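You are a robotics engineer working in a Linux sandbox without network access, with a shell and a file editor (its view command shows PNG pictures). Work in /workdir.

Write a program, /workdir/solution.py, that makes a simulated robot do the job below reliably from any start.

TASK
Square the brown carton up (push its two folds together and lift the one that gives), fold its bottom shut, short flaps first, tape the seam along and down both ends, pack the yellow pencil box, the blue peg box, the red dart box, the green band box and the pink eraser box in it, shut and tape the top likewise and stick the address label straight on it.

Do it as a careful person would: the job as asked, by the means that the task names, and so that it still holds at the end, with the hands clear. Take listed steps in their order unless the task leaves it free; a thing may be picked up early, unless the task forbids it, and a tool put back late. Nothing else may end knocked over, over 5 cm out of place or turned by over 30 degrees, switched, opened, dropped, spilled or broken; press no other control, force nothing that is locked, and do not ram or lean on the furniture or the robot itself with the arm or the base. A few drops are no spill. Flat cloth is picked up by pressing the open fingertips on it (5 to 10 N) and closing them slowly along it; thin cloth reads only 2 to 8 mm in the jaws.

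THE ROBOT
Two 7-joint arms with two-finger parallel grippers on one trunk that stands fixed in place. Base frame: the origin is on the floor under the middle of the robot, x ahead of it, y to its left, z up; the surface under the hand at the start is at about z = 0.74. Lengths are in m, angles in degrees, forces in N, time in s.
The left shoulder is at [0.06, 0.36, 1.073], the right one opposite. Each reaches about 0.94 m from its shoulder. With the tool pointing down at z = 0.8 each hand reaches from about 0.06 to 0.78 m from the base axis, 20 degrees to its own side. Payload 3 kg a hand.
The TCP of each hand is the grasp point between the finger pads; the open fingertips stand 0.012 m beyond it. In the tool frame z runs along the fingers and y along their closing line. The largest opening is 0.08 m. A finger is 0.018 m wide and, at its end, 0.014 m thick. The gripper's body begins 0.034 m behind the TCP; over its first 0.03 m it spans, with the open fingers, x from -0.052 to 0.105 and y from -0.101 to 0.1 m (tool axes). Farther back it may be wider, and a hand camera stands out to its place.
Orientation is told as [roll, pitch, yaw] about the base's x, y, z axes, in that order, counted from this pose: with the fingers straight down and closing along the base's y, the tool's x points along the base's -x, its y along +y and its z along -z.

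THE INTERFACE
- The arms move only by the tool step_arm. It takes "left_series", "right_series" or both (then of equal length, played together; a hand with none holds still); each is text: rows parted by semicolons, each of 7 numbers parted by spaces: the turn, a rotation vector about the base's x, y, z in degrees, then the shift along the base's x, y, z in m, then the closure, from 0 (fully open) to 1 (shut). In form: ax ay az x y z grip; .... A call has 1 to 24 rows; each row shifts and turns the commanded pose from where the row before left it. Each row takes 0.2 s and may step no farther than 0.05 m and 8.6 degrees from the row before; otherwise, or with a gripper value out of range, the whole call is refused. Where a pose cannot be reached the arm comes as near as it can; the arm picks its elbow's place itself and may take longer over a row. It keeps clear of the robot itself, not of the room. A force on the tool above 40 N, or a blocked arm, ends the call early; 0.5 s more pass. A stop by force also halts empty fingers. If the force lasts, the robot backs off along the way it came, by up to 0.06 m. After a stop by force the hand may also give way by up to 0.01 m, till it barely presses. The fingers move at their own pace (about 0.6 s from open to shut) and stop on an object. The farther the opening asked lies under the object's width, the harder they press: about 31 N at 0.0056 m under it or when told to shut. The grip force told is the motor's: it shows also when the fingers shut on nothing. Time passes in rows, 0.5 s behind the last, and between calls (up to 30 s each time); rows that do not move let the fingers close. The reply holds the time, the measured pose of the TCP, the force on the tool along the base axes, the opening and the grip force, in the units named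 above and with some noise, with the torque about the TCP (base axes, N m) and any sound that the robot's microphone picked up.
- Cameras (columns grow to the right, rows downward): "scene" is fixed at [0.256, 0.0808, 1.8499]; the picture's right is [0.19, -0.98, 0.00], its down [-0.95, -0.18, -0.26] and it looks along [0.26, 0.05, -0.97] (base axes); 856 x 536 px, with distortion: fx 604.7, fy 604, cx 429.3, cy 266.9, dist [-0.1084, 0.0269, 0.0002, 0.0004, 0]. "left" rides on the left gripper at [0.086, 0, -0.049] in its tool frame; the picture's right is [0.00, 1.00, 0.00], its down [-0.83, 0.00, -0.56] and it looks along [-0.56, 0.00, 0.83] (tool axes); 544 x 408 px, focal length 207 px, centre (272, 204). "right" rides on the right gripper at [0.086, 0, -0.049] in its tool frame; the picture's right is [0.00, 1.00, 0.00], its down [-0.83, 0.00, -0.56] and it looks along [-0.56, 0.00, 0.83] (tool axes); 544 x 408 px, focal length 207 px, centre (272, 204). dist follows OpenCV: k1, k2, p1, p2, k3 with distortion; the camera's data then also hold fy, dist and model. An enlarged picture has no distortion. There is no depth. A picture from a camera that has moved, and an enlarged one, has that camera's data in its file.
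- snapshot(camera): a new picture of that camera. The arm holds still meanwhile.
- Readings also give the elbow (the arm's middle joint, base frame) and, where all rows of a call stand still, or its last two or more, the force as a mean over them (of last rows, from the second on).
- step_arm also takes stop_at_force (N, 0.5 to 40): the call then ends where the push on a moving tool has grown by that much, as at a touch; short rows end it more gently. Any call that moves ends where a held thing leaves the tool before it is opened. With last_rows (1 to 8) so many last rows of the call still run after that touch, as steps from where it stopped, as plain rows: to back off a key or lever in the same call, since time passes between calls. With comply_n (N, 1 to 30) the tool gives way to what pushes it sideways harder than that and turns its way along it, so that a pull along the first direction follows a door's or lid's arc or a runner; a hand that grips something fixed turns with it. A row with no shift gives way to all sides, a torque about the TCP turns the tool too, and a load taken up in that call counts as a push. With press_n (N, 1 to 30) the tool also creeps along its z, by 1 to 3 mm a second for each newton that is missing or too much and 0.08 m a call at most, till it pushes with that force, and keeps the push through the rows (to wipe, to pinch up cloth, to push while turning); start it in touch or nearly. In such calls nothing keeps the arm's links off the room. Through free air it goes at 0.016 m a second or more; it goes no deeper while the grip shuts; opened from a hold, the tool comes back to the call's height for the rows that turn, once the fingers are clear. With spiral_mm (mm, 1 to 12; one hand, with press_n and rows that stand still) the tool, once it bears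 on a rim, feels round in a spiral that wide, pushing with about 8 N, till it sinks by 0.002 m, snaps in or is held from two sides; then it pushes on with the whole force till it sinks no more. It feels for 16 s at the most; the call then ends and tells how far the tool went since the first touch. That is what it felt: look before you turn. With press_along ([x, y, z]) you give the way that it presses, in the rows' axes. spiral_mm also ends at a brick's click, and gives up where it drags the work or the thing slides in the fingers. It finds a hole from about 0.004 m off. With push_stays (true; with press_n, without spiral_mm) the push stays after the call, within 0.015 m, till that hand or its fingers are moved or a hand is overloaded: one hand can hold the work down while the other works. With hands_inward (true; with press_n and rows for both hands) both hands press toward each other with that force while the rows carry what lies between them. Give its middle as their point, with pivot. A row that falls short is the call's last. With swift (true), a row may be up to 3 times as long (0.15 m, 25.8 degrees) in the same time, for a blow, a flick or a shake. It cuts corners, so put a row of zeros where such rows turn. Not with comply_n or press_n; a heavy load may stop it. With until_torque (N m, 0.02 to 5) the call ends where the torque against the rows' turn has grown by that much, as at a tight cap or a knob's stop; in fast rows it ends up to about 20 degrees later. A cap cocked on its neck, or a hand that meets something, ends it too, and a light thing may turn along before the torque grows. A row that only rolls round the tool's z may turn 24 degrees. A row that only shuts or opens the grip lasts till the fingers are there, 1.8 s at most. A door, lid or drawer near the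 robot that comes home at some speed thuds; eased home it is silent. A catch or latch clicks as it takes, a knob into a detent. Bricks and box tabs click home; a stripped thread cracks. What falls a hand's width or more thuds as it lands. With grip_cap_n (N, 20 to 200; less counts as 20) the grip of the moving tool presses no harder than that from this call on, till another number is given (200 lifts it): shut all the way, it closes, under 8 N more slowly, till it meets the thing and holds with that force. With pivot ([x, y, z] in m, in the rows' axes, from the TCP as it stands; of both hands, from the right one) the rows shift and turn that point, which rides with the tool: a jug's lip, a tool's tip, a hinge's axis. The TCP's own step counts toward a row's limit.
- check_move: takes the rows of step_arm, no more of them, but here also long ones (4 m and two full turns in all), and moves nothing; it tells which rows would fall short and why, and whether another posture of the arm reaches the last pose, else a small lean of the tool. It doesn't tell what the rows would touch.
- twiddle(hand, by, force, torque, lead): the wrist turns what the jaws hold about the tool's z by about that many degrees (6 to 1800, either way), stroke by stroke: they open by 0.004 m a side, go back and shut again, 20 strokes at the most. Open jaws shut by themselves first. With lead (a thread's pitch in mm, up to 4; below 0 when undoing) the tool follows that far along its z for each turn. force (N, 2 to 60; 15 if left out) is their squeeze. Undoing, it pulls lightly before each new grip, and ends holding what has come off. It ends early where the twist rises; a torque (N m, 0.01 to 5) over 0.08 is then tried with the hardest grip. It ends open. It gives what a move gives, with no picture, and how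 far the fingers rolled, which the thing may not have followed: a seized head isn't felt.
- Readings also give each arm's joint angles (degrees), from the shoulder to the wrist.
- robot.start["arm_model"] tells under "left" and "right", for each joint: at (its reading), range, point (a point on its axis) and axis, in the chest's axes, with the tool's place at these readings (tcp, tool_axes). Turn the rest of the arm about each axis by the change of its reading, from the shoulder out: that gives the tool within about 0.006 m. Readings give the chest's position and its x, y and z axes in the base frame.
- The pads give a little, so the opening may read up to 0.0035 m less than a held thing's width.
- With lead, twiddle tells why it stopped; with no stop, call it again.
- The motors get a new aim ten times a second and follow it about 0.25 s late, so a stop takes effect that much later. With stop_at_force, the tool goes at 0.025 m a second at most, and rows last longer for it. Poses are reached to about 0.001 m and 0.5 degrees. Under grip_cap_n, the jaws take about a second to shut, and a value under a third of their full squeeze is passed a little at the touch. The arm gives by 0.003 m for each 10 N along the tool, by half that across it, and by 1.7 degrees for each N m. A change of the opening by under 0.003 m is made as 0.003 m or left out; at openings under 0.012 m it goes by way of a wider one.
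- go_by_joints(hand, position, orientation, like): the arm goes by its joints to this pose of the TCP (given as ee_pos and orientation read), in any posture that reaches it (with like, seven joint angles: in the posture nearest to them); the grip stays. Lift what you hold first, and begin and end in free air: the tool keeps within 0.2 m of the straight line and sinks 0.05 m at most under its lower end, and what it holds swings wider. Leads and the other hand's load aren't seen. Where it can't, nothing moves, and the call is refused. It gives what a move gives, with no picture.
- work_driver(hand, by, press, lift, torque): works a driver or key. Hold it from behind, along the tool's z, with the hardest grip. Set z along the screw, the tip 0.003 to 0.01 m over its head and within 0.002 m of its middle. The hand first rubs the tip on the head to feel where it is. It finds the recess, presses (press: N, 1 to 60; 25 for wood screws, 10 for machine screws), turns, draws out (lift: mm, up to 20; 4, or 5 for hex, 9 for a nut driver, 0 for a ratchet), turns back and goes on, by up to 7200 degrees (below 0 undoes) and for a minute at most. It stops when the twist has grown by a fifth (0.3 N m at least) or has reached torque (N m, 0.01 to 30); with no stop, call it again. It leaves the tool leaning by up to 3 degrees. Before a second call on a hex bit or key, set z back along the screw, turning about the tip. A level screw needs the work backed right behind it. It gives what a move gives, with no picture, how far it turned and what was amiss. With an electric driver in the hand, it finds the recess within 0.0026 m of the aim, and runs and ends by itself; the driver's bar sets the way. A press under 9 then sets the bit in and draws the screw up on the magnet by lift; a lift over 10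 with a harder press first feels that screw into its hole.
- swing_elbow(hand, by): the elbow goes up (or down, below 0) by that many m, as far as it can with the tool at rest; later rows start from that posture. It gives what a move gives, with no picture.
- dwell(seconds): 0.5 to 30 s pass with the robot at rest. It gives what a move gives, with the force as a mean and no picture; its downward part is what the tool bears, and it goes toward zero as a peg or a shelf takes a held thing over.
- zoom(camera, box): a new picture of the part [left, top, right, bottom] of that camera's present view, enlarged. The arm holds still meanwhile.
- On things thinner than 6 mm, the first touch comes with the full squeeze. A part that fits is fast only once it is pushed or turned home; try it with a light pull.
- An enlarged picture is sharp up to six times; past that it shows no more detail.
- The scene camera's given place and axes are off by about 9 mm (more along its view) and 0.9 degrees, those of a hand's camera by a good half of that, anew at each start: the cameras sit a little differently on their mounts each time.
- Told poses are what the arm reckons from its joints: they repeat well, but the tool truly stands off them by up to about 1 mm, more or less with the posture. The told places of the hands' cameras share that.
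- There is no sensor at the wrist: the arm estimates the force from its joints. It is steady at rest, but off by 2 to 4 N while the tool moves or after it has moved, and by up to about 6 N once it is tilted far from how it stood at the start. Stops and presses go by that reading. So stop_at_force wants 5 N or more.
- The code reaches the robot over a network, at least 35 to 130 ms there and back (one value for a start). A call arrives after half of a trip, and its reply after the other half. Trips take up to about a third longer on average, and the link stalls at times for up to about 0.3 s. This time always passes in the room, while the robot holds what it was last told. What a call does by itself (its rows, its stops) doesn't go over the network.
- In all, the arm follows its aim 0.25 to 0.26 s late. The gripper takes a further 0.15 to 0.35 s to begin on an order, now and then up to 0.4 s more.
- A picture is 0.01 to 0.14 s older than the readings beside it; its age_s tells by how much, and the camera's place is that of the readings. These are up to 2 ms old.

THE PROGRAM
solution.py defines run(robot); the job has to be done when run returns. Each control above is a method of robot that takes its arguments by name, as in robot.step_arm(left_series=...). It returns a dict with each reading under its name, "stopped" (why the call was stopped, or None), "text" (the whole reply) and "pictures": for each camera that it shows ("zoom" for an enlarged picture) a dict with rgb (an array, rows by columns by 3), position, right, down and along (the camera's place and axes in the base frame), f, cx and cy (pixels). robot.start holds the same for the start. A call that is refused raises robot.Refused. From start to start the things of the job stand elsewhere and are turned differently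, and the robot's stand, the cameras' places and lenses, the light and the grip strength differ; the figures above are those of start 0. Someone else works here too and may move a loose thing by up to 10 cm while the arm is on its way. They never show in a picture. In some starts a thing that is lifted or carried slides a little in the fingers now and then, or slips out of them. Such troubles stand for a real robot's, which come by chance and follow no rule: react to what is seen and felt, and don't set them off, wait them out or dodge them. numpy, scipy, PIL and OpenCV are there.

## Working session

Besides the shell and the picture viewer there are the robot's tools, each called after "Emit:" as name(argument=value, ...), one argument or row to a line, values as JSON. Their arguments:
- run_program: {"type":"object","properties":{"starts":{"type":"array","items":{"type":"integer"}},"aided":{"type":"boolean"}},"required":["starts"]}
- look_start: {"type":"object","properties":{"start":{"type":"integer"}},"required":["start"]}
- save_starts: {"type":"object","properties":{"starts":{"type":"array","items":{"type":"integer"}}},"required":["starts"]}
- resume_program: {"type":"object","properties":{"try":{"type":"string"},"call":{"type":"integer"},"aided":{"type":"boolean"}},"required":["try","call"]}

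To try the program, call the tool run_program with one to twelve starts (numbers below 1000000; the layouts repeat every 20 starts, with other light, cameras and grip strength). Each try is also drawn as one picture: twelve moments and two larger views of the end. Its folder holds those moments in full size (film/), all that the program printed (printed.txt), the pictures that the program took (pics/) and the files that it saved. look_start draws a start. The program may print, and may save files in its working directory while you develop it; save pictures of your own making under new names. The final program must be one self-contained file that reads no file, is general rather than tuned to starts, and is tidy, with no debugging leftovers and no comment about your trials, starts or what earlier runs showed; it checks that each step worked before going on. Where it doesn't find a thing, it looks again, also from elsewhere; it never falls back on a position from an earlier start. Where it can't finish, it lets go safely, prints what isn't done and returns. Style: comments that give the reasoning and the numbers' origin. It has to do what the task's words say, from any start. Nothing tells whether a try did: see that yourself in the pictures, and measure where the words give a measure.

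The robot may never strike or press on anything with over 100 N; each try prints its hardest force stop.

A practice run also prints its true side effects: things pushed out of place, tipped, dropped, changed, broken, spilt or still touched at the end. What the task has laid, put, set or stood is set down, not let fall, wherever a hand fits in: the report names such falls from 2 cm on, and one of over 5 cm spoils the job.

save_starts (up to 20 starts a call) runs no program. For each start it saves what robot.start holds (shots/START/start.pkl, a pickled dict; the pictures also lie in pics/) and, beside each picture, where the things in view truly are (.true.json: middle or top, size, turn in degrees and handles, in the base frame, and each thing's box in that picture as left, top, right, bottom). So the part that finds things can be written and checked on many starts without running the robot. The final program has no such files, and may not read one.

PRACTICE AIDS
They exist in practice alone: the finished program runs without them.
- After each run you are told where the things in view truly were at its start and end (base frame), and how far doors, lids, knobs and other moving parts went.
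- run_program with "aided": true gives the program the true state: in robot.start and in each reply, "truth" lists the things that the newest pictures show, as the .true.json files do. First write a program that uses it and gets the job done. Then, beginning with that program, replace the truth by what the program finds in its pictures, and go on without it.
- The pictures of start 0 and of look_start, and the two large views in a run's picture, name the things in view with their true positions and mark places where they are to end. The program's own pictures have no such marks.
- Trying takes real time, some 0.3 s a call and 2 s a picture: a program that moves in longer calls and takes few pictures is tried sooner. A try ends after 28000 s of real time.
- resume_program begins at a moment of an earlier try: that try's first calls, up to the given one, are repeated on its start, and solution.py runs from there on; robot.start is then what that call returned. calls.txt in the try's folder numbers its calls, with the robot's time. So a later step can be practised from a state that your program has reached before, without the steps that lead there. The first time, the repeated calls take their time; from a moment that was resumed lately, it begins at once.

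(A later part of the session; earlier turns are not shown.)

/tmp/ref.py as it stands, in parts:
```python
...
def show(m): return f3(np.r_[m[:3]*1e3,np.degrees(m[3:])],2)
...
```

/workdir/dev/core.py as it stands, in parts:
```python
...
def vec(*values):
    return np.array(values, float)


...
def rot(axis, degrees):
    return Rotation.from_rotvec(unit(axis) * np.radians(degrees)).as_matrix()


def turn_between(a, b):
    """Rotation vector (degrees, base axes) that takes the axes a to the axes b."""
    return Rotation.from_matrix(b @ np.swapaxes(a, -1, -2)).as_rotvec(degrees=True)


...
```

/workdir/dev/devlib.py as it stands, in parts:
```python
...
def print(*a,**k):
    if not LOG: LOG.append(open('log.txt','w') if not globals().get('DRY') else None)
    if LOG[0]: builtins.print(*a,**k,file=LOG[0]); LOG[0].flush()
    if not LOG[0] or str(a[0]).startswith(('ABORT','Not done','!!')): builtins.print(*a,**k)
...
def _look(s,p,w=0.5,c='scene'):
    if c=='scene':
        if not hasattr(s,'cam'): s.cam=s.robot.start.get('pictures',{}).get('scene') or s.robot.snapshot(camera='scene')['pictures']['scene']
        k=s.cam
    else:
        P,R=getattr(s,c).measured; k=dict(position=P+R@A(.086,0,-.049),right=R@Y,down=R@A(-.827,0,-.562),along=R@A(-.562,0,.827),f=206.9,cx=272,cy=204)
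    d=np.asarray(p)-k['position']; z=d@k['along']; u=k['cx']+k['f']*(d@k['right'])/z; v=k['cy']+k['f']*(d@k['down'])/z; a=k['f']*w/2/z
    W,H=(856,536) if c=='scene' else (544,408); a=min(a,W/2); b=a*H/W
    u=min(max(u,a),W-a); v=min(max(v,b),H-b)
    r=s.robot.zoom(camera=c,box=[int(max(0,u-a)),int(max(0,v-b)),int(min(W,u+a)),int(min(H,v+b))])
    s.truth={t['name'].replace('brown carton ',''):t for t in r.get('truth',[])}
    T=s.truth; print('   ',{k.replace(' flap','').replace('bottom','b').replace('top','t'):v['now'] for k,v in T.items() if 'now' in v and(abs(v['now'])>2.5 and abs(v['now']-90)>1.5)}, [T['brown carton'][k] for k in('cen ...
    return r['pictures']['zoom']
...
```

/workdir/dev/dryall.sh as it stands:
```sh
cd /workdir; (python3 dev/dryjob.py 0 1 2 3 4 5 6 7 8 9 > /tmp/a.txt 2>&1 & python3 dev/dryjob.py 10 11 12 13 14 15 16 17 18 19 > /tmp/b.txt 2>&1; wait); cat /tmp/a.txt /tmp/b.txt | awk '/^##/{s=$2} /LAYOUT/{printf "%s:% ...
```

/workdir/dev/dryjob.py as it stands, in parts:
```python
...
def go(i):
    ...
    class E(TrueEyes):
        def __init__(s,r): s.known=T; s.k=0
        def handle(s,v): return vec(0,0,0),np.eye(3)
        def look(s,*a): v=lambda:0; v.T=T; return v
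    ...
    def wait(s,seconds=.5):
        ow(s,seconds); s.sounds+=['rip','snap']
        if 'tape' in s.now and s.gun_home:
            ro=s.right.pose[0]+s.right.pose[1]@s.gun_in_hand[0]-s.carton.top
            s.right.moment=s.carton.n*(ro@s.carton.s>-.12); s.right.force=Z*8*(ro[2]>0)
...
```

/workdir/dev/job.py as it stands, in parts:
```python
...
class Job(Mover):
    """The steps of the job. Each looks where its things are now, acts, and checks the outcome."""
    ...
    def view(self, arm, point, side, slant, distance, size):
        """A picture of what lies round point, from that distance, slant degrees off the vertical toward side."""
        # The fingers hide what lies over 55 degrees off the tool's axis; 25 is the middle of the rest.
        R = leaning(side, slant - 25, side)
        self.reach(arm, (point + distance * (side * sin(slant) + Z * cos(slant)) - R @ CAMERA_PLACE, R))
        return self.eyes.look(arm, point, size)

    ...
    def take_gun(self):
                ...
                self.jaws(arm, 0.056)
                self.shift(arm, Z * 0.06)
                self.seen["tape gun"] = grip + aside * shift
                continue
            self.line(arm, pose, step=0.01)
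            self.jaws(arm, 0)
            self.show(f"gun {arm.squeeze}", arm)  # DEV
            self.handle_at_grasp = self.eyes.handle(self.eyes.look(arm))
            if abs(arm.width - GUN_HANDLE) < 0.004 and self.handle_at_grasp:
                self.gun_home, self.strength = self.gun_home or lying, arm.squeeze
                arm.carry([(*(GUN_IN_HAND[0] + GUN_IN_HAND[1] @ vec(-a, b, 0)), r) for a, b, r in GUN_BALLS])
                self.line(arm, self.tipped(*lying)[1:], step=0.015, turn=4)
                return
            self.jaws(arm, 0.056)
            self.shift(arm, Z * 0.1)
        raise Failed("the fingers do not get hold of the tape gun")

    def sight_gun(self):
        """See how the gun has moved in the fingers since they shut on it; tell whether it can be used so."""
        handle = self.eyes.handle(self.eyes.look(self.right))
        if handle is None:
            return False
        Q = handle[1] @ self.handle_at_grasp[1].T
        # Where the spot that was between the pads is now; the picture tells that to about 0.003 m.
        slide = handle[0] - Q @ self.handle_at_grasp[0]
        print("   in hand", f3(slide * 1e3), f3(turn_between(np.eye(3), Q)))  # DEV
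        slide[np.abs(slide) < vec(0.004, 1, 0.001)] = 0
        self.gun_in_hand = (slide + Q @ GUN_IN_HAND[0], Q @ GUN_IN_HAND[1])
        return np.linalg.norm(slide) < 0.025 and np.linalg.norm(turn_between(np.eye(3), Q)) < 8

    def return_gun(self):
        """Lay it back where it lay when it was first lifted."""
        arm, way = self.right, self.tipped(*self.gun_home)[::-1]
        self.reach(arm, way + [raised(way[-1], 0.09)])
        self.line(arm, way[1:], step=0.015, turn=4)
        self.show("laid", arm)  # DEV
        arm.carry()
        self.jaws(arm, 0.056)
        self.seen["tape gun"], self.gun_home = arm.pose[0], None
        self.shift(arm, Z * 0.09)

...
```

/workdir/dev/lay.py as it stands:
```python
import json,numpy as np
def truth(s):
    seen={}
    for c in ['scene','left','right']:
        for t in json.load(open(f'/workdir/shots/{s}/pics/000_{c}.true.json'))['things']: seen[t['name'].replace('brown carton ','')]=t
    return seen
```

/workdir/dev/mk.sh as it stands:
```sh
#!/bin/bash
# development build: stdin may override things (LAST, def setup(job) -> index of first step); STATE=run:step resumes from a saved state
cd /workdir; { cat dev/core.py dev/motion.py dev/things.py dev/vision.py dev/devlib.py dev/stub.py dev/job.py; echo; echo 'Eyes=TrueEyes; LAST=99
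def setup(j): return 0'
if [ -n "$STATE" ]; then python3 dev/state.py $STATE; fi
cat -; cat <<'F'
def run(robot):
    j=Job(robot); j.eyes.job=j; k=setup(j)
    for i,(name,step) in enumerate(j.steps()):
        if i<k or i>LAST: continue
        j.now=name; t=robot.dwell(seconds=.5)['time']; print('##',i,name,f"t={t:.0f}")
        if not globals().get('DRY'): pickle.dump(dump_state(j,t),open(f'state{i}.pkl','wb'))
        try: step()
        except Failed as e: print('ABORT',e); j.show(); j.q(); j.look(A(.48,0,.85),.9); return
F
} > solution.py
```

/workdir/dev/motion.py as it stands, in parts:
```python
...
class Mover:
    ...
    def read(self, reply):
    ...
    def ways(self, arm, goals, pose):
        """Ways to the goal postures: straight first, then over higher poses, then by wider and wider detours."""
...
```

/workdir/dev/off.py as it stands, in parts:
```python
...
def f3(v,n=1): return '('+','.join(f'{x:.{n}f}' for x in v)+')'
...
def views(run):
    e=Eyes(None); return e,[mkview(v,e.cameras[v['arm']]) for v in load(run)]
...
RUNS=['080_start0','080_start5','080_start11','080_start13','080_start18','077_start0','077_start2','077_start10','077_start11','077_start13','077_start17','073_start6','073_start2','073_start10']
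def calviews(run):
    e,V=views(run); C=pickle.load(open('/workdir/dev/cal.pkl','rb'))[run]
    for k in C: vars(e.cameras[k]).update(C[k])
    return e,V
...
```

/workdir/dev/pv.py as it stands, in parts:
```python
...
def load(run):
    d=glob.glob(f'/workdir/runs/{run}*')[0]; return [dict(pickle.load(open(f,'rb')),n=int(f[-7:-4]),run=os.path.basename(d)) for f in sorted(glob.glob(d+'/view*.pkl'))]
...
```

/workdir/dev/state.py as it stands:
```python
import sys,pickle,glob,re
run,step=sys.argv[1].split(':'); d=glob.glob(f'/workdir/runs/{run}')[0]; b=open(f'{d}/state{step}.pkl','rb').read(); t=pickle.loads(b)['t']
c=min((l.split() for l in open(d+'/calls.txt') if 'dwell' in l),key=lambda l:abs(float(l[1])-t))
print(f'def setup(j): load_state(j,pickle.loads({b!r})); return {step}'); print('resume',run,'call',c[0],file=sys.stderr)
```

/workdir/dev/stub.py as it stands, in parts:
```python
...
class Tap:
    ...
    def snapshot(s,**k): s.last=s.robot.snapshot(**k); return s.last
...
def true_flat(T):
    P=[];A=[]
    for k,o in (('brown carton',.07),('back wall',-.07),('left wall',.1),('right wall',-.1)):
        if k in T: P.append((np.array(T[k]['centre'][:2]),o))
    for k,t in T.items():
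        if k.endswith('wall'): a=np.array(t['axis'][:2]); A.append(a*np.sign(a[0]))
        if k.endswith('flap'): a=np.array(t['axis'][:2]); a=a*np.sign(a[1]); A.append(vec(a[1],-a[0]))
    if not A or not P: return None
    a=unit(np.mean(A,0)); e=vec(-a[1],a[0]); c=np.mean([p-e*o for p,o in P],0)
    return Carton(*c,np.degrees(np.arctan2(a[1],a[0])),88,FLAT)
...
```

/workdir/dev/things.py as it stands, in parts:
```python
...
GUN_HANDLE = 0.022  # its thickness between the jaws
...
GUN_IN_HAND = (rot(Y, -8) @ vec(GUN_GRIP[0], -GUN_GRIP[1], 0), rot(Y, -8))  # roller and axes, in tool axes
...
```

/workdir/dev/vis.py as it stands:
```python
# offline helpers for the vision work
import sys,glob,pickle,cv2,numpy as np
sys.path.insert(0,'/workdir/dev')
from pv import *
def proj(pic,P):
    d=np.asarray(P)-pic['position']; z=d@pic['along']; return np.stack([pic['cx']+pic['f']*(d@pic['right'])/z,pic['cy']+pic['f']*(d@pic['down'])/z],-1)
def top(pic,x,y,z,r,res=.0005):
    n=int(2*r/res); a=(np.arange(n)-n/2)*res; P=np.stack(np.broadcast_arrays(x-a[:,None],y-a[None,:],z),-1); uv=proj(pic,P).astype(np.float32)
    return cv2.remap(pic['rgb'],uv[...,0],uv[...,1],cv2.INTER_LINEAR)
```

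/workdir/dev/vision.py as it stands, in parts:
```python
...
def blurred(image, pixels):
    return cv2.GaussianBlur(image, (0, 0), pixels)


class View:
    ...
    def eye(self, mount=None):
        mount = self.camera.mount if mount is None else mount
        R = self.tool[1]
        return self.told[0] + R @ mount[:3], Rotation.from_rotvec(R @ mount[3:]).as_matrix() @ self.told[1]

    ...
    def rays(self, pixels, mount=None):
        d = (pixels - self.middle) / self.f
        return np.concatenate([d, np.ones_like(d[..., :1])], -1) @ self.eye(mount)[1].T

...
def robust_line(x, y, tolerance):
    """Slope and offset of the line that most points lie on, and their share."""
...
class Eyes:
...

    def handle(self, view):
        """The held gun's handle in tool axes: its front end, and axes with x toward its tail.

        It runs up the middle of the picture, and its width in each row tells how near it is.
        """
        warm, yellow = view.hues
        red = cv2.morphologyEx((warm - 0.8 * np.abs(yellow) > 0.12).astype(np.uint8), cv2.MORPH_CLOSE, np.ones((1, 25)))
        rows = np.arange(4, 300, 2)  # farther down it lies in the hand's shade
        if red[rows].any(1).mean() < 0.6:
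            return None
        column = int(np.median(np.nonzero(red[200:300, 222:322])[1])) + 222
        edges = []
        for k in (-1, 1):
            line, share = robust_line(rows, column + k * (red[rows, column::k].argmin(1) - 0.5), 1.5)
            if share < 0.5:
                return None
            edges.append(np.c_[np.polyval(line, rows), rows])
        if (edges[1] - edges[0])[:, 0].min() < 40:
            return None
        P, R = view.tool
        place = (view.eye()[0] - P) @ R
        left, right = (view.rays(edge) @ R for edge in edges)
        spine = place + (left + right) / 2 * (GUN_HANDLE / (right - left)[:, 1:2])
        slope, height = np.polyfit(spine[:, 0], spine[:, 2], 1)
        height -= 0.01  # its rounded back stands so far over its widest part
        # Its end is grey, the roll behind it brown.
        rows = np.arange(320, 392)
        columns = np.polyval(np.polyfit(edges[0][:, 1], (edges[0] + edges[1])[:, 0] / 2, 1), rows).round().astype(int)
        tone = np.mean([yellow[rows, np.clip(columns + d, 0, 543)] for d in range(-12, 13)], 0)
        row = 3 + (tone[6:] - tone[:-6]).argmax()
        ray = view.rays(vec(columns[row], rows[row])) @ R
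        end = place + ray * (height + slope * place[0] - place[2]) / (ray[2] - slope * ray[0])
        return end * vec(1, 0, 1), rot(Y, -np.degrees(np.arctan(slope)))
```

View /workdir/pics/m.png

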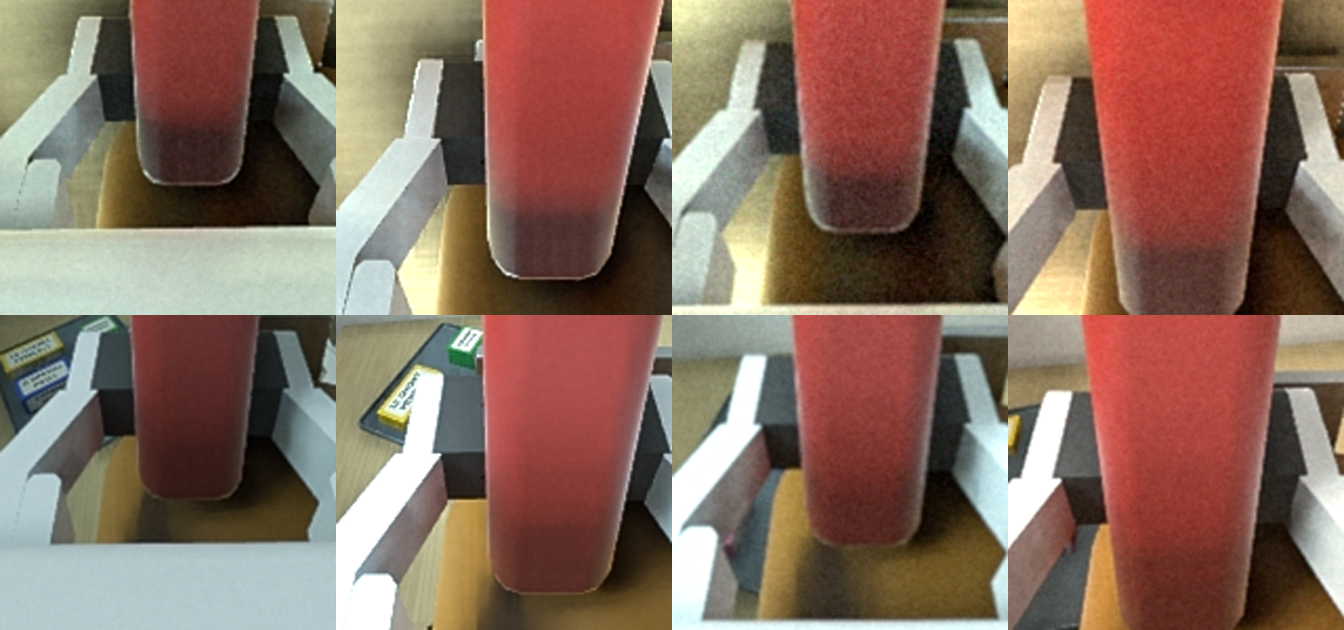

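```bash
cd /workdir; python3 - <<'E'
p='dev/vision.py'; s=open(p).read()
a=s.index('    def handle(self, view):')
s=s[:a]+'''    def handle(self, view):
        """The held gun's handle in tool axes: its front end, and axes with x toward its tail.

        It runs up the middle of the picture, and its width in each row tells how near it is.
        """
        r, g, b = np.moveaxis(blurred(view.rgb, 1), 2, 0)
        slope, rows = np.gradient(cv2.blur(r - (g + b) / 2, (1, 5)), axis=1), np.arange(4, 290, 2)
        edges = []
        for k in (1, -1):
            columns = 150 + (k * slope[rows, 150:394]).argmax(1)
            before, here, after = (slope[rows, columns + d] for d in (-1, 0, 1))
            line, share = robust_line(rows, columns + 0.5 + (after - before) / (4 * here - 2 * before - 2 * after + 1e-9), 1)
            if share < 0.4:
                return None
            edges.append(np.c_[np.polyval(line, rows), rows])
        if (edges[1] - edges[0])[:, 0].min() < 35:
            return None
        P, R = view.tool
        place = (view.eye()[0] - P) @ R
        left, right = (view.rays(edge) @ R for edge in edges)
        spine = place + (left + right) / 2 * (GUN_HANDLE / (right - left)[:, 1:2])
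        slope, height = np.polyfit(spine[:, 0], spine[:, 2], 1)
        height -= 0.01  # its rounded back stands so far over its widest part
        # Its end is grey, and the roll behind it is yellowish.
        rows = np.arange(310, 408)
        columns = np.polyval(np.polyfit(edges[0][:, 1], (edges[0] + edges[1])[:, 0] / 2, 1), rows).round().astype(int)
        tone = np.log([np.mean([c[rows, np.clip(columns + d, 0, 543)] for d in range(-15, 16)], 0) + 4 for c in (g, b)])
        step = (tone[0] - tone[1])[4:] - (tone[0] - tone[1])[:-4]
        row = 2 + step.argmax()
        self.dbg = (rows[row], step.max(), (edges[1] - edges[0])[[0, -1], 0])  # DEV
        ray = view.rays(vec(columns[row], rows[row])) @ R
        end = place + ray * (height + slope * place[0] - place[2]) / (ray[2] - slope * ray[0])
        return end * vec(1, 0, 1), rot(Y, -np.degrees(np.arctan(slope)))
'''
open(p,'w').write(s)
E
cat > dev/thandle.py <<'E'
exec(open('/workdir/dev/off.py').read())
import os
C=pickle.load(open('/workdir/dev/cal.pkl','rb'))
for run in sys.argv[1:] or RUNS[:11]+['081_start0','081_start4','081_start11','081_start13']:
    e,V=calviews(run) if run in C else views(run); out=[]
    for v in V:
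        if v.rec.get('kind')!='handle': continue
        for k,c in v.rec.get('cams',{}).items(): vars(e.cameras[k]).update(c)
        h=e.handle(v); low=v.tool[0][2]<.8
        if h is None: out.append('None'); continue
        if low: h0=h; out.append(f'\n  G{f3(h[0][::2]*1e3,0)}{turn_between(np.eye(3),h[1])[1]:.1f} r{e.dbg[0]} {e.dbg[1]:.2f}'); continue
        Q=h[1]@h0[1].T; sl=h[0]-Q@h0[0]; ro=sl+Q@GUN_IN_HAND[0]-GUN_IN_HAND[0]
        out.append(f'| {f3(sl[::2]*1e3)} {turn_between(np.eye(3),Q)[1]:.1f} ro{f3(ro[::2]*1e3,0)} r{e.dbg[0]} {e.dbg[1]:.2f}')
    if out: print(run,*out)
E
python3 dev/thandle.py
```

```text
080_start0 
  G(-2,-21)-8.4 r338 0.30 | (-0.1,0.1) 0.6 ro(-0,2) r336 0.22 | (0.9,-0.1) 0.1 ro(1,0) r337 0.22 
  G(-2,-19)-8.3 r334 0.39 | (-0.1,-0.3) 0.3 ro(-0,1) r332 0.23 | (1.3,-0.4) -0.0 ro(1,-0) r332 0.22
080_start5 
  G(2,-19)-8.0 r389 0.34 | (0.4,-1.2) 0.1 ro(0,-1) r388 0.24 | (0.6,-0.9) 0.1 ro(1,-1) r387 0.35 
  G(2,-21)-8.1 r395 0.38 | (0.1,-1.1) 0.2 ro(0,-0) r394 0.30 | (-0.2,-0.9) 0.3 ro(-0,-0) r394 0.40
080_start11 
  G(-1,-21)-8.0 r361 0.30 | (-1.0,-0.2) -0.5 ro(-1,-2) r359 0.27 | (-3.0,-0.0) -0.2 ro(-3,-1) r361 0.33
080_start13 
  G(-0,-20)-8.3 r367 0.37 
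  G(-0,-20)-7.9 r366 0.41 
  G(1,-19)-8.1 r365 0.37 | (0.5,0.2) -0.4 ro(1,-1) r363 0.25 | (-2.5,0.5) -0.3 ro(-2,-0) r365 0.31 
  G(-2,-20)-8.1 r369 0.38
080_start18 
  G(-3,-21)-7.8 r405 0.24 | (0.0,-0.6) 0.3 ro(-0,0) r404 0.13 None 
  G(4,-21)-8.1 r399 0.03 | (5.7,0.1) 0.8 ro(5,3) r389 0.04 None 
  G(41,-17)-8.4 r313 0.03 | (-35.5,-5.2) 0.6 ro(-36,-3) r403 0.03
077_start0 
  G(-2,-21)-8.0 r339 0.35 | (-0.2,0.2) -0.3 ro(-0,-1) r337 0.18
077_start2 
  G(9,-20)-8.0 r404 0.02
077_start10 
  G(-1,-21)-8.4 r370 0.27 | (0.9,-0.5) 0.0 ro(1,-1) r368 0.28 | (0.2,-1.1) -0.3 ro(0,-2) r369 0.34 
  G(-2,-20)-8.2 r369 0.35
077_start11 
  G(1,-21)-8.2 r361 0.27 | (-2.0,-0.1) -0.1 ro(-2,-1) r360 0.23
077_start13 
  G(-1,-20)-8.3 r367 0.39
077_start17 
  G(-0,-22)-8.2 r359 0.38 | (-0.2,-0.7) -0.3 ro(-0,-2) r357 0.26 | (-1.0,-0.0) 0.1 ro(-1,0) r357 0.30 
  G(1,-21)-7.9 r356 0.44 | (-1.2,-1.1) -0.6 ro(-1,-3) r355 0.29 | (-0.5,-1.0) -0.7 ro(-0,-3) r354 0.30
081_start0 
  G(-2,-21)-8.4 r339 0.31 | (-0.3,0.4) 0.7 ro(-1,3) r336 0.21
081_start4 
  G(4,-21)-8.2 r383 0.34 | (-2.0,-0.2) 0.3 ro(-2,1) r382 0.24
081_start11 
  G(-0,-22)-8.1 r361 0.27 | (-1.5,-0.7) -0.3 ro(-1,-2) r360 0.25
081_start13 
  G(1,-21)-8.5 r366 0.41 | (1.2,0.6) -0.4 ro(1,-1) r363 0.22 | (-3.0,0.4) 0.5 ro(-3,2) r368 0.33 
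  G(1,-20)-8.6 r365 0.40 | (0.4,0.3) -0.2 ro(0,-0) r363 0.26
```

```bash
cd /workdir; python3 - <<'E'
p='dev/vision.py'; s=open(p).read()
def rep(a,b,n=1):
    global s
    assert s.count(a)==n,(a,s.count(a)); s=s.replace(a,b)
rep('''        """The held gun's handle in tool axes: its front end, and axes with x toward its tail.
''','''        """The held gun's handle in tool axes: x of its front end (NaN if hidden), z of its back, and its slope.
''')
a=s.index("        self.dbg = ")
s=s[:a]+'''        ray = view.rays(vec(columns[row], rows[row])) @ R
        end = place[0] + ray[0] * (height + slope * place[0] - place[2]) / (ray[2] - slope * ray[0])
        return vec(end if step.max() > 0.15 else np.nan, height, -np.degrees(np.arctan(slope)))
'''
open(p,'w').write(s)
p='dev/job.py'; s=open(p).read()
a=s.index("        Q = handle[1] @ self.handle_at_grasp[1].T"); b=s.index("    def return_gun")
s=s[:a]+'''        moved = np.nan_to_num(handle - self.handle_at_grasp)
        print("   in hand", f3(moved * (1e3, 1e3, 1)))  # DEV
        along, across, turn = moved * (np.abs(moved) > (0.005, 0.002, 1.3))  # less is the picture's own error
        roller, axes = GUN_IN_HAND
        self.gun_in_hand = (axes @ vec(along, 0, across) + rot(Y, turn) @ roller, rot(Y, turn) @ axes)
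        return math.hypot(along, across) < 0.015 and abs(turn) < 8

'''+s[b:]
rep("< 0.004 and self.handle_at_grasp:","< 0.004 and self.handle_at_grasp is not None:")
open(p,'w').write(s)
p='dev/dryjob.py'; s=open(p).read()
rep("return vec(0,0,0),np.eye(3)","return vec(0,0,0)")
open(p,'w').write(s)
E
cat dev/mont.py | head -30; ls runs/081_start18/film runs/081_start7/film | tr '\n' ' '; cat runs/081_start18/calls.txt | sed -n 36,60p | tr '\n' ';'
```

```text
import sys,glob,os
from PIL import Image,ImageDraw
# usage: mont.py run(or 'last') cols width [indices or pattern]
run=sys.argv[1]
if run=='last': run=sorted(glob.glob('/workdir/runs/*'),key=os.path.getmtime)[-1]
elif not os.path.isdir(run): run=glob.glob(f'/workdir/runs/{run}*')[0]
cols=int(sys.argv[2]); W=int(sys.argv[3])
fs=[f for f in sorted(glob.glob(run+'/pics/*.png')) if not os.path.basename(f).startswith('000')]
sel=sys.argv[4:]
if sel:
    if sel[0]=='film': fs=sorted(glob.glob(run+'/film/*.png'))
    elif ':' in sel[0]:
        a,b=sel[0].split(':'); fs=fs[int(a) if a else None:int(b) if b else None]
    elif sel[0].isdigit(): fs=[f for f in fs if int(os.path.basename(f).split('_')[0]) in map(int,sel)]
    else: fs=[f for f in fs if sel[0] in f]
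ims=[Image.open(f).convert('RGB') for f in fs]
H=max(int(i.size[1]*W/i.size[0]) for i in ims)
rows=(len(ims)+cols-1)//cols
M=Image.new('RGB',(cols*W,rows*H))
for k,(f,i) in enumerate(zip(fs,ims)):
    i=i.resize((W,int(i.size[1]*W/i.size[0])),Image.LANCZOS); ImageDraw.Draw(i).text((3,3),os.path.basename(f)[:-4],fill=(255,255,0),stroke_width=1,stroke_fill=(0,0,0))
    M.paste(i,(k%cols*W,k//cols*H))
M.save('/workdir/pics/m.png'); print(run,len(ims),M.size)
runs/081_start18/film: 00_0s.png 01_13s.png 02_18s.png 03_52s.png 04_66s.png 05_77s.png 06_83s.png 07_94s.png 08_110s.png 09_130s.png 10_140s.png 11_152s.png  runs/081_start7/film: 00_0s.png 01_7s.png 02_14s.png 03_25s.png 04_56s.png 05_63s.png 06_68s.png 07_75s.png 08_83s.png 09_93s.png 10_98s.png 11_98s.png 36 81.1 s step_arm;37 83.3 s go_by_joints;38 85.6 s go_by_joints;39 85.7 s zoom;40 88.4 s go_by_joints;41 91.3 s go_by_joints;42 92.8 s step_arm;43 93.8 s step_arm;44 95.0 s step_arm;45 96.3 s step_arm;46 98.3 s step_arm;47 103.7 s step_arm;48 104.5 s step_arm;49 108.9 s step_arm;50 110.5 s step_arm;51 111.7 s step_arm;52 114.0 s go_by_joints;53 117.0 s go_by_joints;54 117.1 s zoom;55 129.6 s go_by_joints;56 129.7 s zoom;57 140.5 s dwell;58 142.0 s go_by_joints;59 144.1 s go_by_joints;60 146.9 s go_by_joints;
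```

View /workdir/runs/081_start7/film.png

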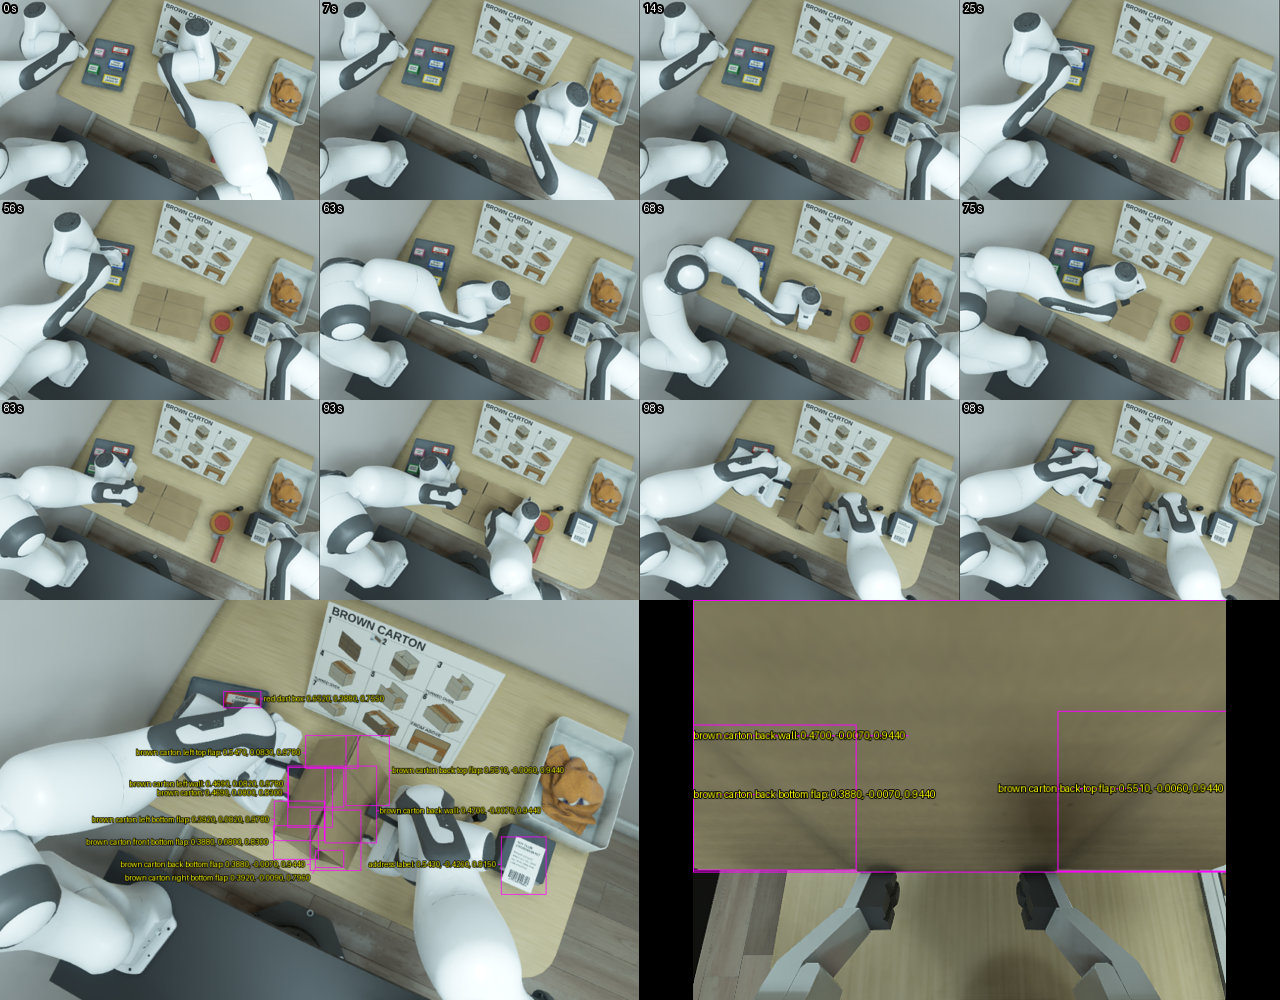

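```bash
cd /workdir; cat > /tmp/sq.py <<'E'
LAST=1
def probe(j,tag):
    j.wait(); r=j.robot.snapshot(camera='scene'); T={t['name'].replace('brown carton ',''):t for t in r.get('truth',[])}
    f=T.get('brown carton'); w=[t['now'] for k,t in T.items() if k in('left wall','right wall')]+[180-t['now'] for k,t in T.items() if k=='back wall']
    j.show(f"{tag} open {w[:1]} front {f and (f['centre'][1:],f['tilt'],f['yaw'])}")
_rows=Job.rows
def rows(j,ways,**k):
    w=ways.get(j.left)
    if isinstance(w,list) and len(w)==25:
        for a,b in ((0,6),(6,12),(12,16),(16,18),(18,20),(20,22),(22,24),(24,25)):
            _rows(j,{arm:v[a:b] for arm,v in ways.items()},**k); probe(j,f'{32+b*4.44:.0f}')
    else: _rows(j,ways,**k)
Job.rows=rows
E
STATE=081_start7:1 dev/mk.sh < /tmp/sq.py
```

```text
resume 081_start7 call 19
```

Emit:
resume_program(
  try="081_start7",
  call=19,
  aided=true,
)

```text
start 7: the program ran to its end; ended at 154 s after 56 calls; force stops 0; side effects: none; picture: runs/082_start7/film.png
truly, at the start (base frame, m): brown carton middle [0.45, 0.091, 0.742], turned -80.0 degrees; yellow pencil box middle [0.485, 0.352, 0.754], turned 102.0 degrees; brown carton inside top [0.411, 0.084, 0.813], turned -80.0 degrees; blue peg box middle [0.569, 0.367, 0.76], turned 102.0 degrees; red dart box middle [0.652, 0.388, 0.755], turned 102.0 degrees; green band box middle [0.497, 0.466, 0.761], turned 102.0 degrees; pink eraser box middle [0.594, 0.487, 0.757], turned 102.0 degrees; address label middle [0.543, -0.426, 0.815], turned -89.0 degrees; carton leaflet middle [0.808, 0.023, 0.873], turned -90.0 degrees; brown carton back top flap middle [0.554, -0.034, 0.751], turned to 0.0 degrees (shut 90.0, open 0.0); grey stock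 tray middle [0.559, 0.416, 0.746], turned 102.0 degrees; brown carton front top flap middle [0.531, 0.104, 0.742], turned to 0.0 degrees (shut 90.0, open 0.0); brown carton left top flap middle [0.522, 0.133, 0.748], turned to 0.0 degrees (shut 90.0, open 0.0); brown carton back wall middle [0.474, -0.047, 0.751], turned to 178.0 degrees (shut 90.0, open 0.0); brown carton left wall middle [0.445, 0.121, 0.748], turned to 2.0 degrees (shut 90.0, open 0.0); brown carton back bottom flap middle [0.394, -0.061, 0.751], turned to 0.0 degrees (shut 90.0, open 0.0)
truly, at the end (base frame, m): brown carton middle [0.469, 0.083, 0.742], turned -90.0 degrees; yellow pencil box middle [0.485, 0.352, 0.754], turned 102.0 degrees; blue peg box middle [0.569, 0.367, 0.76], turned 102.0 degrees; red dart box middle [0.652, 0.388, 0.755], turned 102.0 degrees; green band box middle [0.497, 0.466, 0.761], turned 102.0 degrees; pink eraser box middle [0.594, 0.487, 0.757], turned 102.0 degrees; address label middle [0.543, -0.426, 0.815], turned -89.0 degrees; brown carton back bottom flap middle [0.388, 0.074, 0.885], turned to 0.2 degrees (shut 90.0, open 0.0); label feeder middle [0.569, -0.426, 0.777], turned -89.0 degrees; brown carton right bottom flap middle [0.393, -0.023, 0.813], turned to 0.5 degrees (shut 90.0, open 0.0); brown carton back wall middle [0.469, 0.074, 0.885], turned to 93.9 degrees (shut 90.0, open 0.0); red tape gun middle [0.474, -0.252, 0.769], turned 1.0 degrees; brown carton right wall middle [0.47, -0.023, 0.813], turned to 86.1 degrees (shut 90.0, open 0.0); brown carton back top flap middle [0.551, 0.075, 0.885], turned to 0.1 degrees (shut 90.0, open 0.0); brown carton right top flap middle [0.547, -0.023, 0.813], turned to -0.0 degrees (shut 90.0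, open 0.0); brown carton left bottom flap middle [0.391, 0.18, 0.814], turned to 0.0 degrees (shut 90.0, open 0.0)
truly, parts that move: brown carton back top flap turns from 90 (shut) to 0 (open) degrees: 0 at the start, 0 to 0.1 on the way, 0.1 at the end; brown carton front top flap turns from 90 (shut) to 0 (open) degrees: 0 at the start, 0 to 0.1 on the way, -0 at the end; brown carton left top flap turns from 90 (shut) to 0 (open) degrees: 0 at the start, 0 to 0 on the way, 0 at the end; brown carton back wall turns from 90 (shut) to 0 (open) degrees: 178 at the start, 45 to 178 on the way, 93.9 at the end; brown carton left wall turns from 90 (shut) to 0 (open) degrees: 2 at the start, 2 to 135 on the way, 86.1 at the end; brown carton back bottom flap turns from 90 (shut) to 0 (open) degrees: 0 at the start, 0 to 0.2 on the way, 0.2 at the end; brown carton front bottom flap turns from 90 (shut) to 0 (open) degrees: 0 at the start, 0 to 0.1 on the way, -0 at the end; brown carton left bottom flap turns from 90 (shut) to 0 (open) degrees: 0 at the start, 0 to 0 on the way, 0 at the end
```

```bash
cd /workdir; grep -v '!way' $(ls -d runs/* | tail -1)/log.txt | cut -c1-230
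```

```text
## 1 square the carton t=58
   carton (0.461,0.022) d(-1,0) yaw 9.5 skew 87.5 (0,0,0,0) q0.70 err (-1.4,-0.4) -0.2 -0.5 
[drag] |L (461,22,764) e(0.4,-0.0,4.5) F(-1.3,6.5,14.8) w80.0
[dragged] |L (470,53,764) e(-0.4,-2.5,4.4) F(-0.7,0.5,12.7) w80.0
   carton (0.469,0.053) d(-1,-2) yaw 0.2 skew 88.0 (0,0,0,0) q0.75 err (-1.0,-0.3) 0.2 -0.0 
[push] |L (469,232,755) e(0.4,8.3,0.8) F(2.5,25.4,2.2) w56.0 |R (471,-126,754) e(0.8,-9.3,-0.3) F(0.1,-23.5,2.9) w56.0
[32] |L (469,229,818) e(0.0,3.7,-0.2) F(1.4,10.3,0.0) w56.0 |R (470,-127,783) e(0.2,-4.0,-1.5) F(0.8,-10.2,0.1) w56.0
[59 open [54.8] front ([0.112, 0.795], 28, -90.0)] |L (469,211,853) e(-0.0,0.9,-0.2) F(-0.3,4.0,-0.3) w56.0 |R (470,-114,817) e(0.1,-1.0,-0.6) F(-0.3,-2.9,0.6) w56.0
[85 open [82.7] front ([0.099, 0.813], 42, -90.0)] |L (469,186,889) e(-0.1,0.3,0.8) F(0.7,3.6,0.8) w56.0 |R (470,-96,840) e(0.6,0.1,-0.4) F(-1.1,-1.9,2.6) w56.0
[103 open [100.2] front ([0.089, 0.824], 51, -90.0)] |L (469,165,908) e(0.0,0.6,0.6) F(0.1,3.0,-0.3) w56.0 |R (470,-81,853) e(0.0,0.2,-0.2) F(-0.4,-1.7,0.5) w56.0
[112 open [103.1] front ([0.069, 0.84], 45, -90.0)] |L (469,153,916) e(0.3,1.2,0.5) F(1.1,4.0,0.6) w56.0 |R (470,-74,858) e(0.4,-0.4,-0.4) F(-1.1,-2.6,1.1) w56.0
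[121 open [118.1] front ([0.079, 0.83], 62, -90.0)] |L (469,140,922) e(-0.1,0.4,0.5) F(1.9,3.7,1.6) w56.0 |R (470,-64,863) e(0.2,0.0,-0.0) F(-2.5,-1.3,1.0) w56.0
[130 open [126.9] front ([0.072, 0.834], 67, -89.0)] |L (469,127,929) e(-0.5,1.1,0.6) F(2.4,3.1,0.1) w56.0 |R (470,-55,867) e(0.4,-0.1,0.0) F(-1.1,-1.8,1.9) w56.0
[139 open [135.0] front ([0.066, 0.837], 71, -90.0)] |L (469,113,934) e(-0.0,1.4,0.7) F(0.6,5.3,2.3) w56.0 |R (470,-46,870) e(0.8,-0.8,-0.3) F(-1.2,-4.6,0.4) w56.0
[143 open [135.0] front ([0.067, 0.84], 74, -90.0)] |L (470,110,937) e(0.9,5.4,2.3) F(0.6,14.4,6.7) w56.0 |R (471,-46,868) e(1.1,-6.2,-3.2) F(-2.2,-14.7,-5.0) w56.0
[143] |L (470,110,937) e(0.9,5.4,2.3) F(0.6,14.4,6.7) w56.0 |R (471,-46,868) e(1.1,-6.2,-3.2) F(-2.2,-14.7,-5.0) w56.0
   carton does not fit 0.07861090237145077 {'brown carton': ([0.469, 0.083, 0.742], None), 'back wall': ([0.469, 0.074, 0.885], 93.9), 'right wall': ([0.47, -0.023, 0.813], 86.1), 'left wall': ([0.468, 0.181, 0.814], 86.1)}
   carton None lying 
   carton does not fit 0.07861090240904922 {'brown carton': ([0.469, 0.083, 0.742], None), 'back wall': ([0.469, 0.074, 0.885], 93.9), 'left wall': ([0.468, 0.181, 0.814], 86.1), 'right wall': ([0.47, -0.023, 0.813], 86.1)}
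   carton None lying 
   carton does not fit 0.07957056549804457 {'brown carton': ([0.469, 0.083, 0.742], None), 'back wall': ([0.469, 0.074, 0.885], 93.9), 'right wall': ([0.47, -0.023, 0.813], 86.1)}
   carton (0.410,-0.023) d(-60,-22) yaw -1.4 skew 25.9 (2,-2,-1,2) q0.49 
```

```bash
cd /workdir; grep -H '^\[143\]' runs/*/log.txt runs/*/printed.txt | sed -E 's/runs\/([^/]*)\/[a-z.]*:/\1 /; s/\|[LR] \([^)]*\)//g; s/w5[0-9.]*//g' | cut -c1-130 | sort -u
```

```text
018_start8 [143]  e(0.9,3.1,1.9) F(0.8,8.0,4.2)   e(1.1,-3.6,0.9) F(1.6,-7.3,2.5)  
063_start11 [143]  e(0.7,3.3,1.8) F(-1.8,9.1,5.1)   e(1.1,-4.1,0.4) F(1.0,-11.3,1.3) 
063_start8 [143]  e(0.9,2.9,2.2) F(0.2,8.0,4.8)   e(0.4,-3.6,0.6) F(0.0,-7.7,1.3) 
073_start0 [143]  e(0.4,2.8,1.5) F(-0.8,5.3,5.5)   e(0.5,-4.0,-0.3) F(0.1,-7.9,-1.4) 
073_start10 [143]  e(1.8,6.0,3.0) F(-1.0,13.4,3.3)   e(0.0,-5.9,-3.3) F(-2.1,-11.6,-6.3) 
073_start11 [143]  e(1.1,3.1,2.8) F(-2.7,8.5,4.1)   e(1.1,-2.8,0.0) F(2.6,-9.1,1.4) 
073_start2 [143]  e(1.8,6.5,2.8) F(0.6,11.2,4.9)   e(1.3,-5.7,-2.9) F(-2.9,-14.5,-7.4) 
073_start6 [143]  e(2.5,5.2,3.4) F(-0.7,12.3,7.4)   e(0.2,-6.1,-3.4) F(-1.8,-12.7,-4.8) 
077_start0 [143]  e(0.9,5.7,2.5) F(-0.1,12.8,6.3)   e(0.9,-6.0,-2.2) F(-0.7,-14.2,-10.3) 
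077_start10 [143]  e(0.5,2.9,2.2) F(-2.5,6.1,1.6)   e(0.5,-4.0,0.0) F(-2.8,-7.4,2.6) 
077_start11 [143]  e(1.2,2.9,2.0) F(-2.2,10.1,3.3)   e(1.2,-4.0,0.3) F(1.1,-12.1,1.3) 
077_start13 [143]  e(1.2,3.2,1.7) F(-0.8,7.8,5.6)   e(1.1,-3.8,-0.2) F(3.6,-7.3,0.1) 
077_start17 [143]  e(2.2,6.2,2.3) F(-1.1,14.0,6.0)   e(1.3,-6.0,-2.7) F(1.7,-13.8,-6.6) 
077_start2 [143]  e(0.9,6.0,2.5) F(0.0,10.3,6.1)   e(0.0,-6.1,-3.0) F(-2.0,-12.0,-8.9) 
080_start0 [143]  e(1.7,5.6,3.1) F(0.8,12.4,6.1)   e(0.4,-6.2,-2.3) F(-2.3,-17.2,-9.8) 
080_start11 [143]  e(0.2,3.3,2.1) F(-1.7,9.9,4.0)   e(0.8,-3.8,1.0) F(1.4,-11.8,2.3) 
080_start13 [143]  e(0.9,2.8,2.2) F(0.9,5.4,4.5)   e(0.1,-4.0,0.0) F(2.2,-6.3,0.1) 
080_start18 [143]  e(1.3,2.6,1.9) F(-1.2,7.8,4.2)   e(0.4,-3.3,0.1) F(-1.5,-8.6,2.3) 
080_start5 [143]  e(0.6,2.9,1.9) F(3.0,8.8,3.5)   e(0.4,-3.2,0.6) F(2.0,-8.8,-1.9) 
081_start0 [143]  e(1.6,2.4,2.4) F(-0.2,3.9,5.2)   e(0.6,-3.0,0.1) F(-1.2,-9.3,-2.8) 
081_start11 [143]  e(2.2,6.0,3.6) F(0.9,13.6,5.7)   e(0.6,-6.0,-3.0) F(2.1,-15.4,-7.9) 
081_start13 [143]  e(1.7,6.2,3.2) F(0.4,14.1,7.5)   e(0.9,-5.8,-2.1) F(2.4,-11.8,-9.3) 
081_start18 [143]  e(2.4,5.7,2.6) F(-0.1,13.0,4.6)   e(-0.9,-5.4,-2.6) F(-2.0,-13.3,-7.0) 
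081_start4 [143]  e(1.5,5.7,3.0) F(2.1,8.4,3.7)   e(0.6,-5.7,-2.4) F(-0.9,-10.8,-3.8) 
082_start7 [143]  e(0.9,5.4,2.3) F(0.6,14.4,6.7)   e(1.1,-6.2,-3.2) F(-2.2,-14.7,-5.0) 
```

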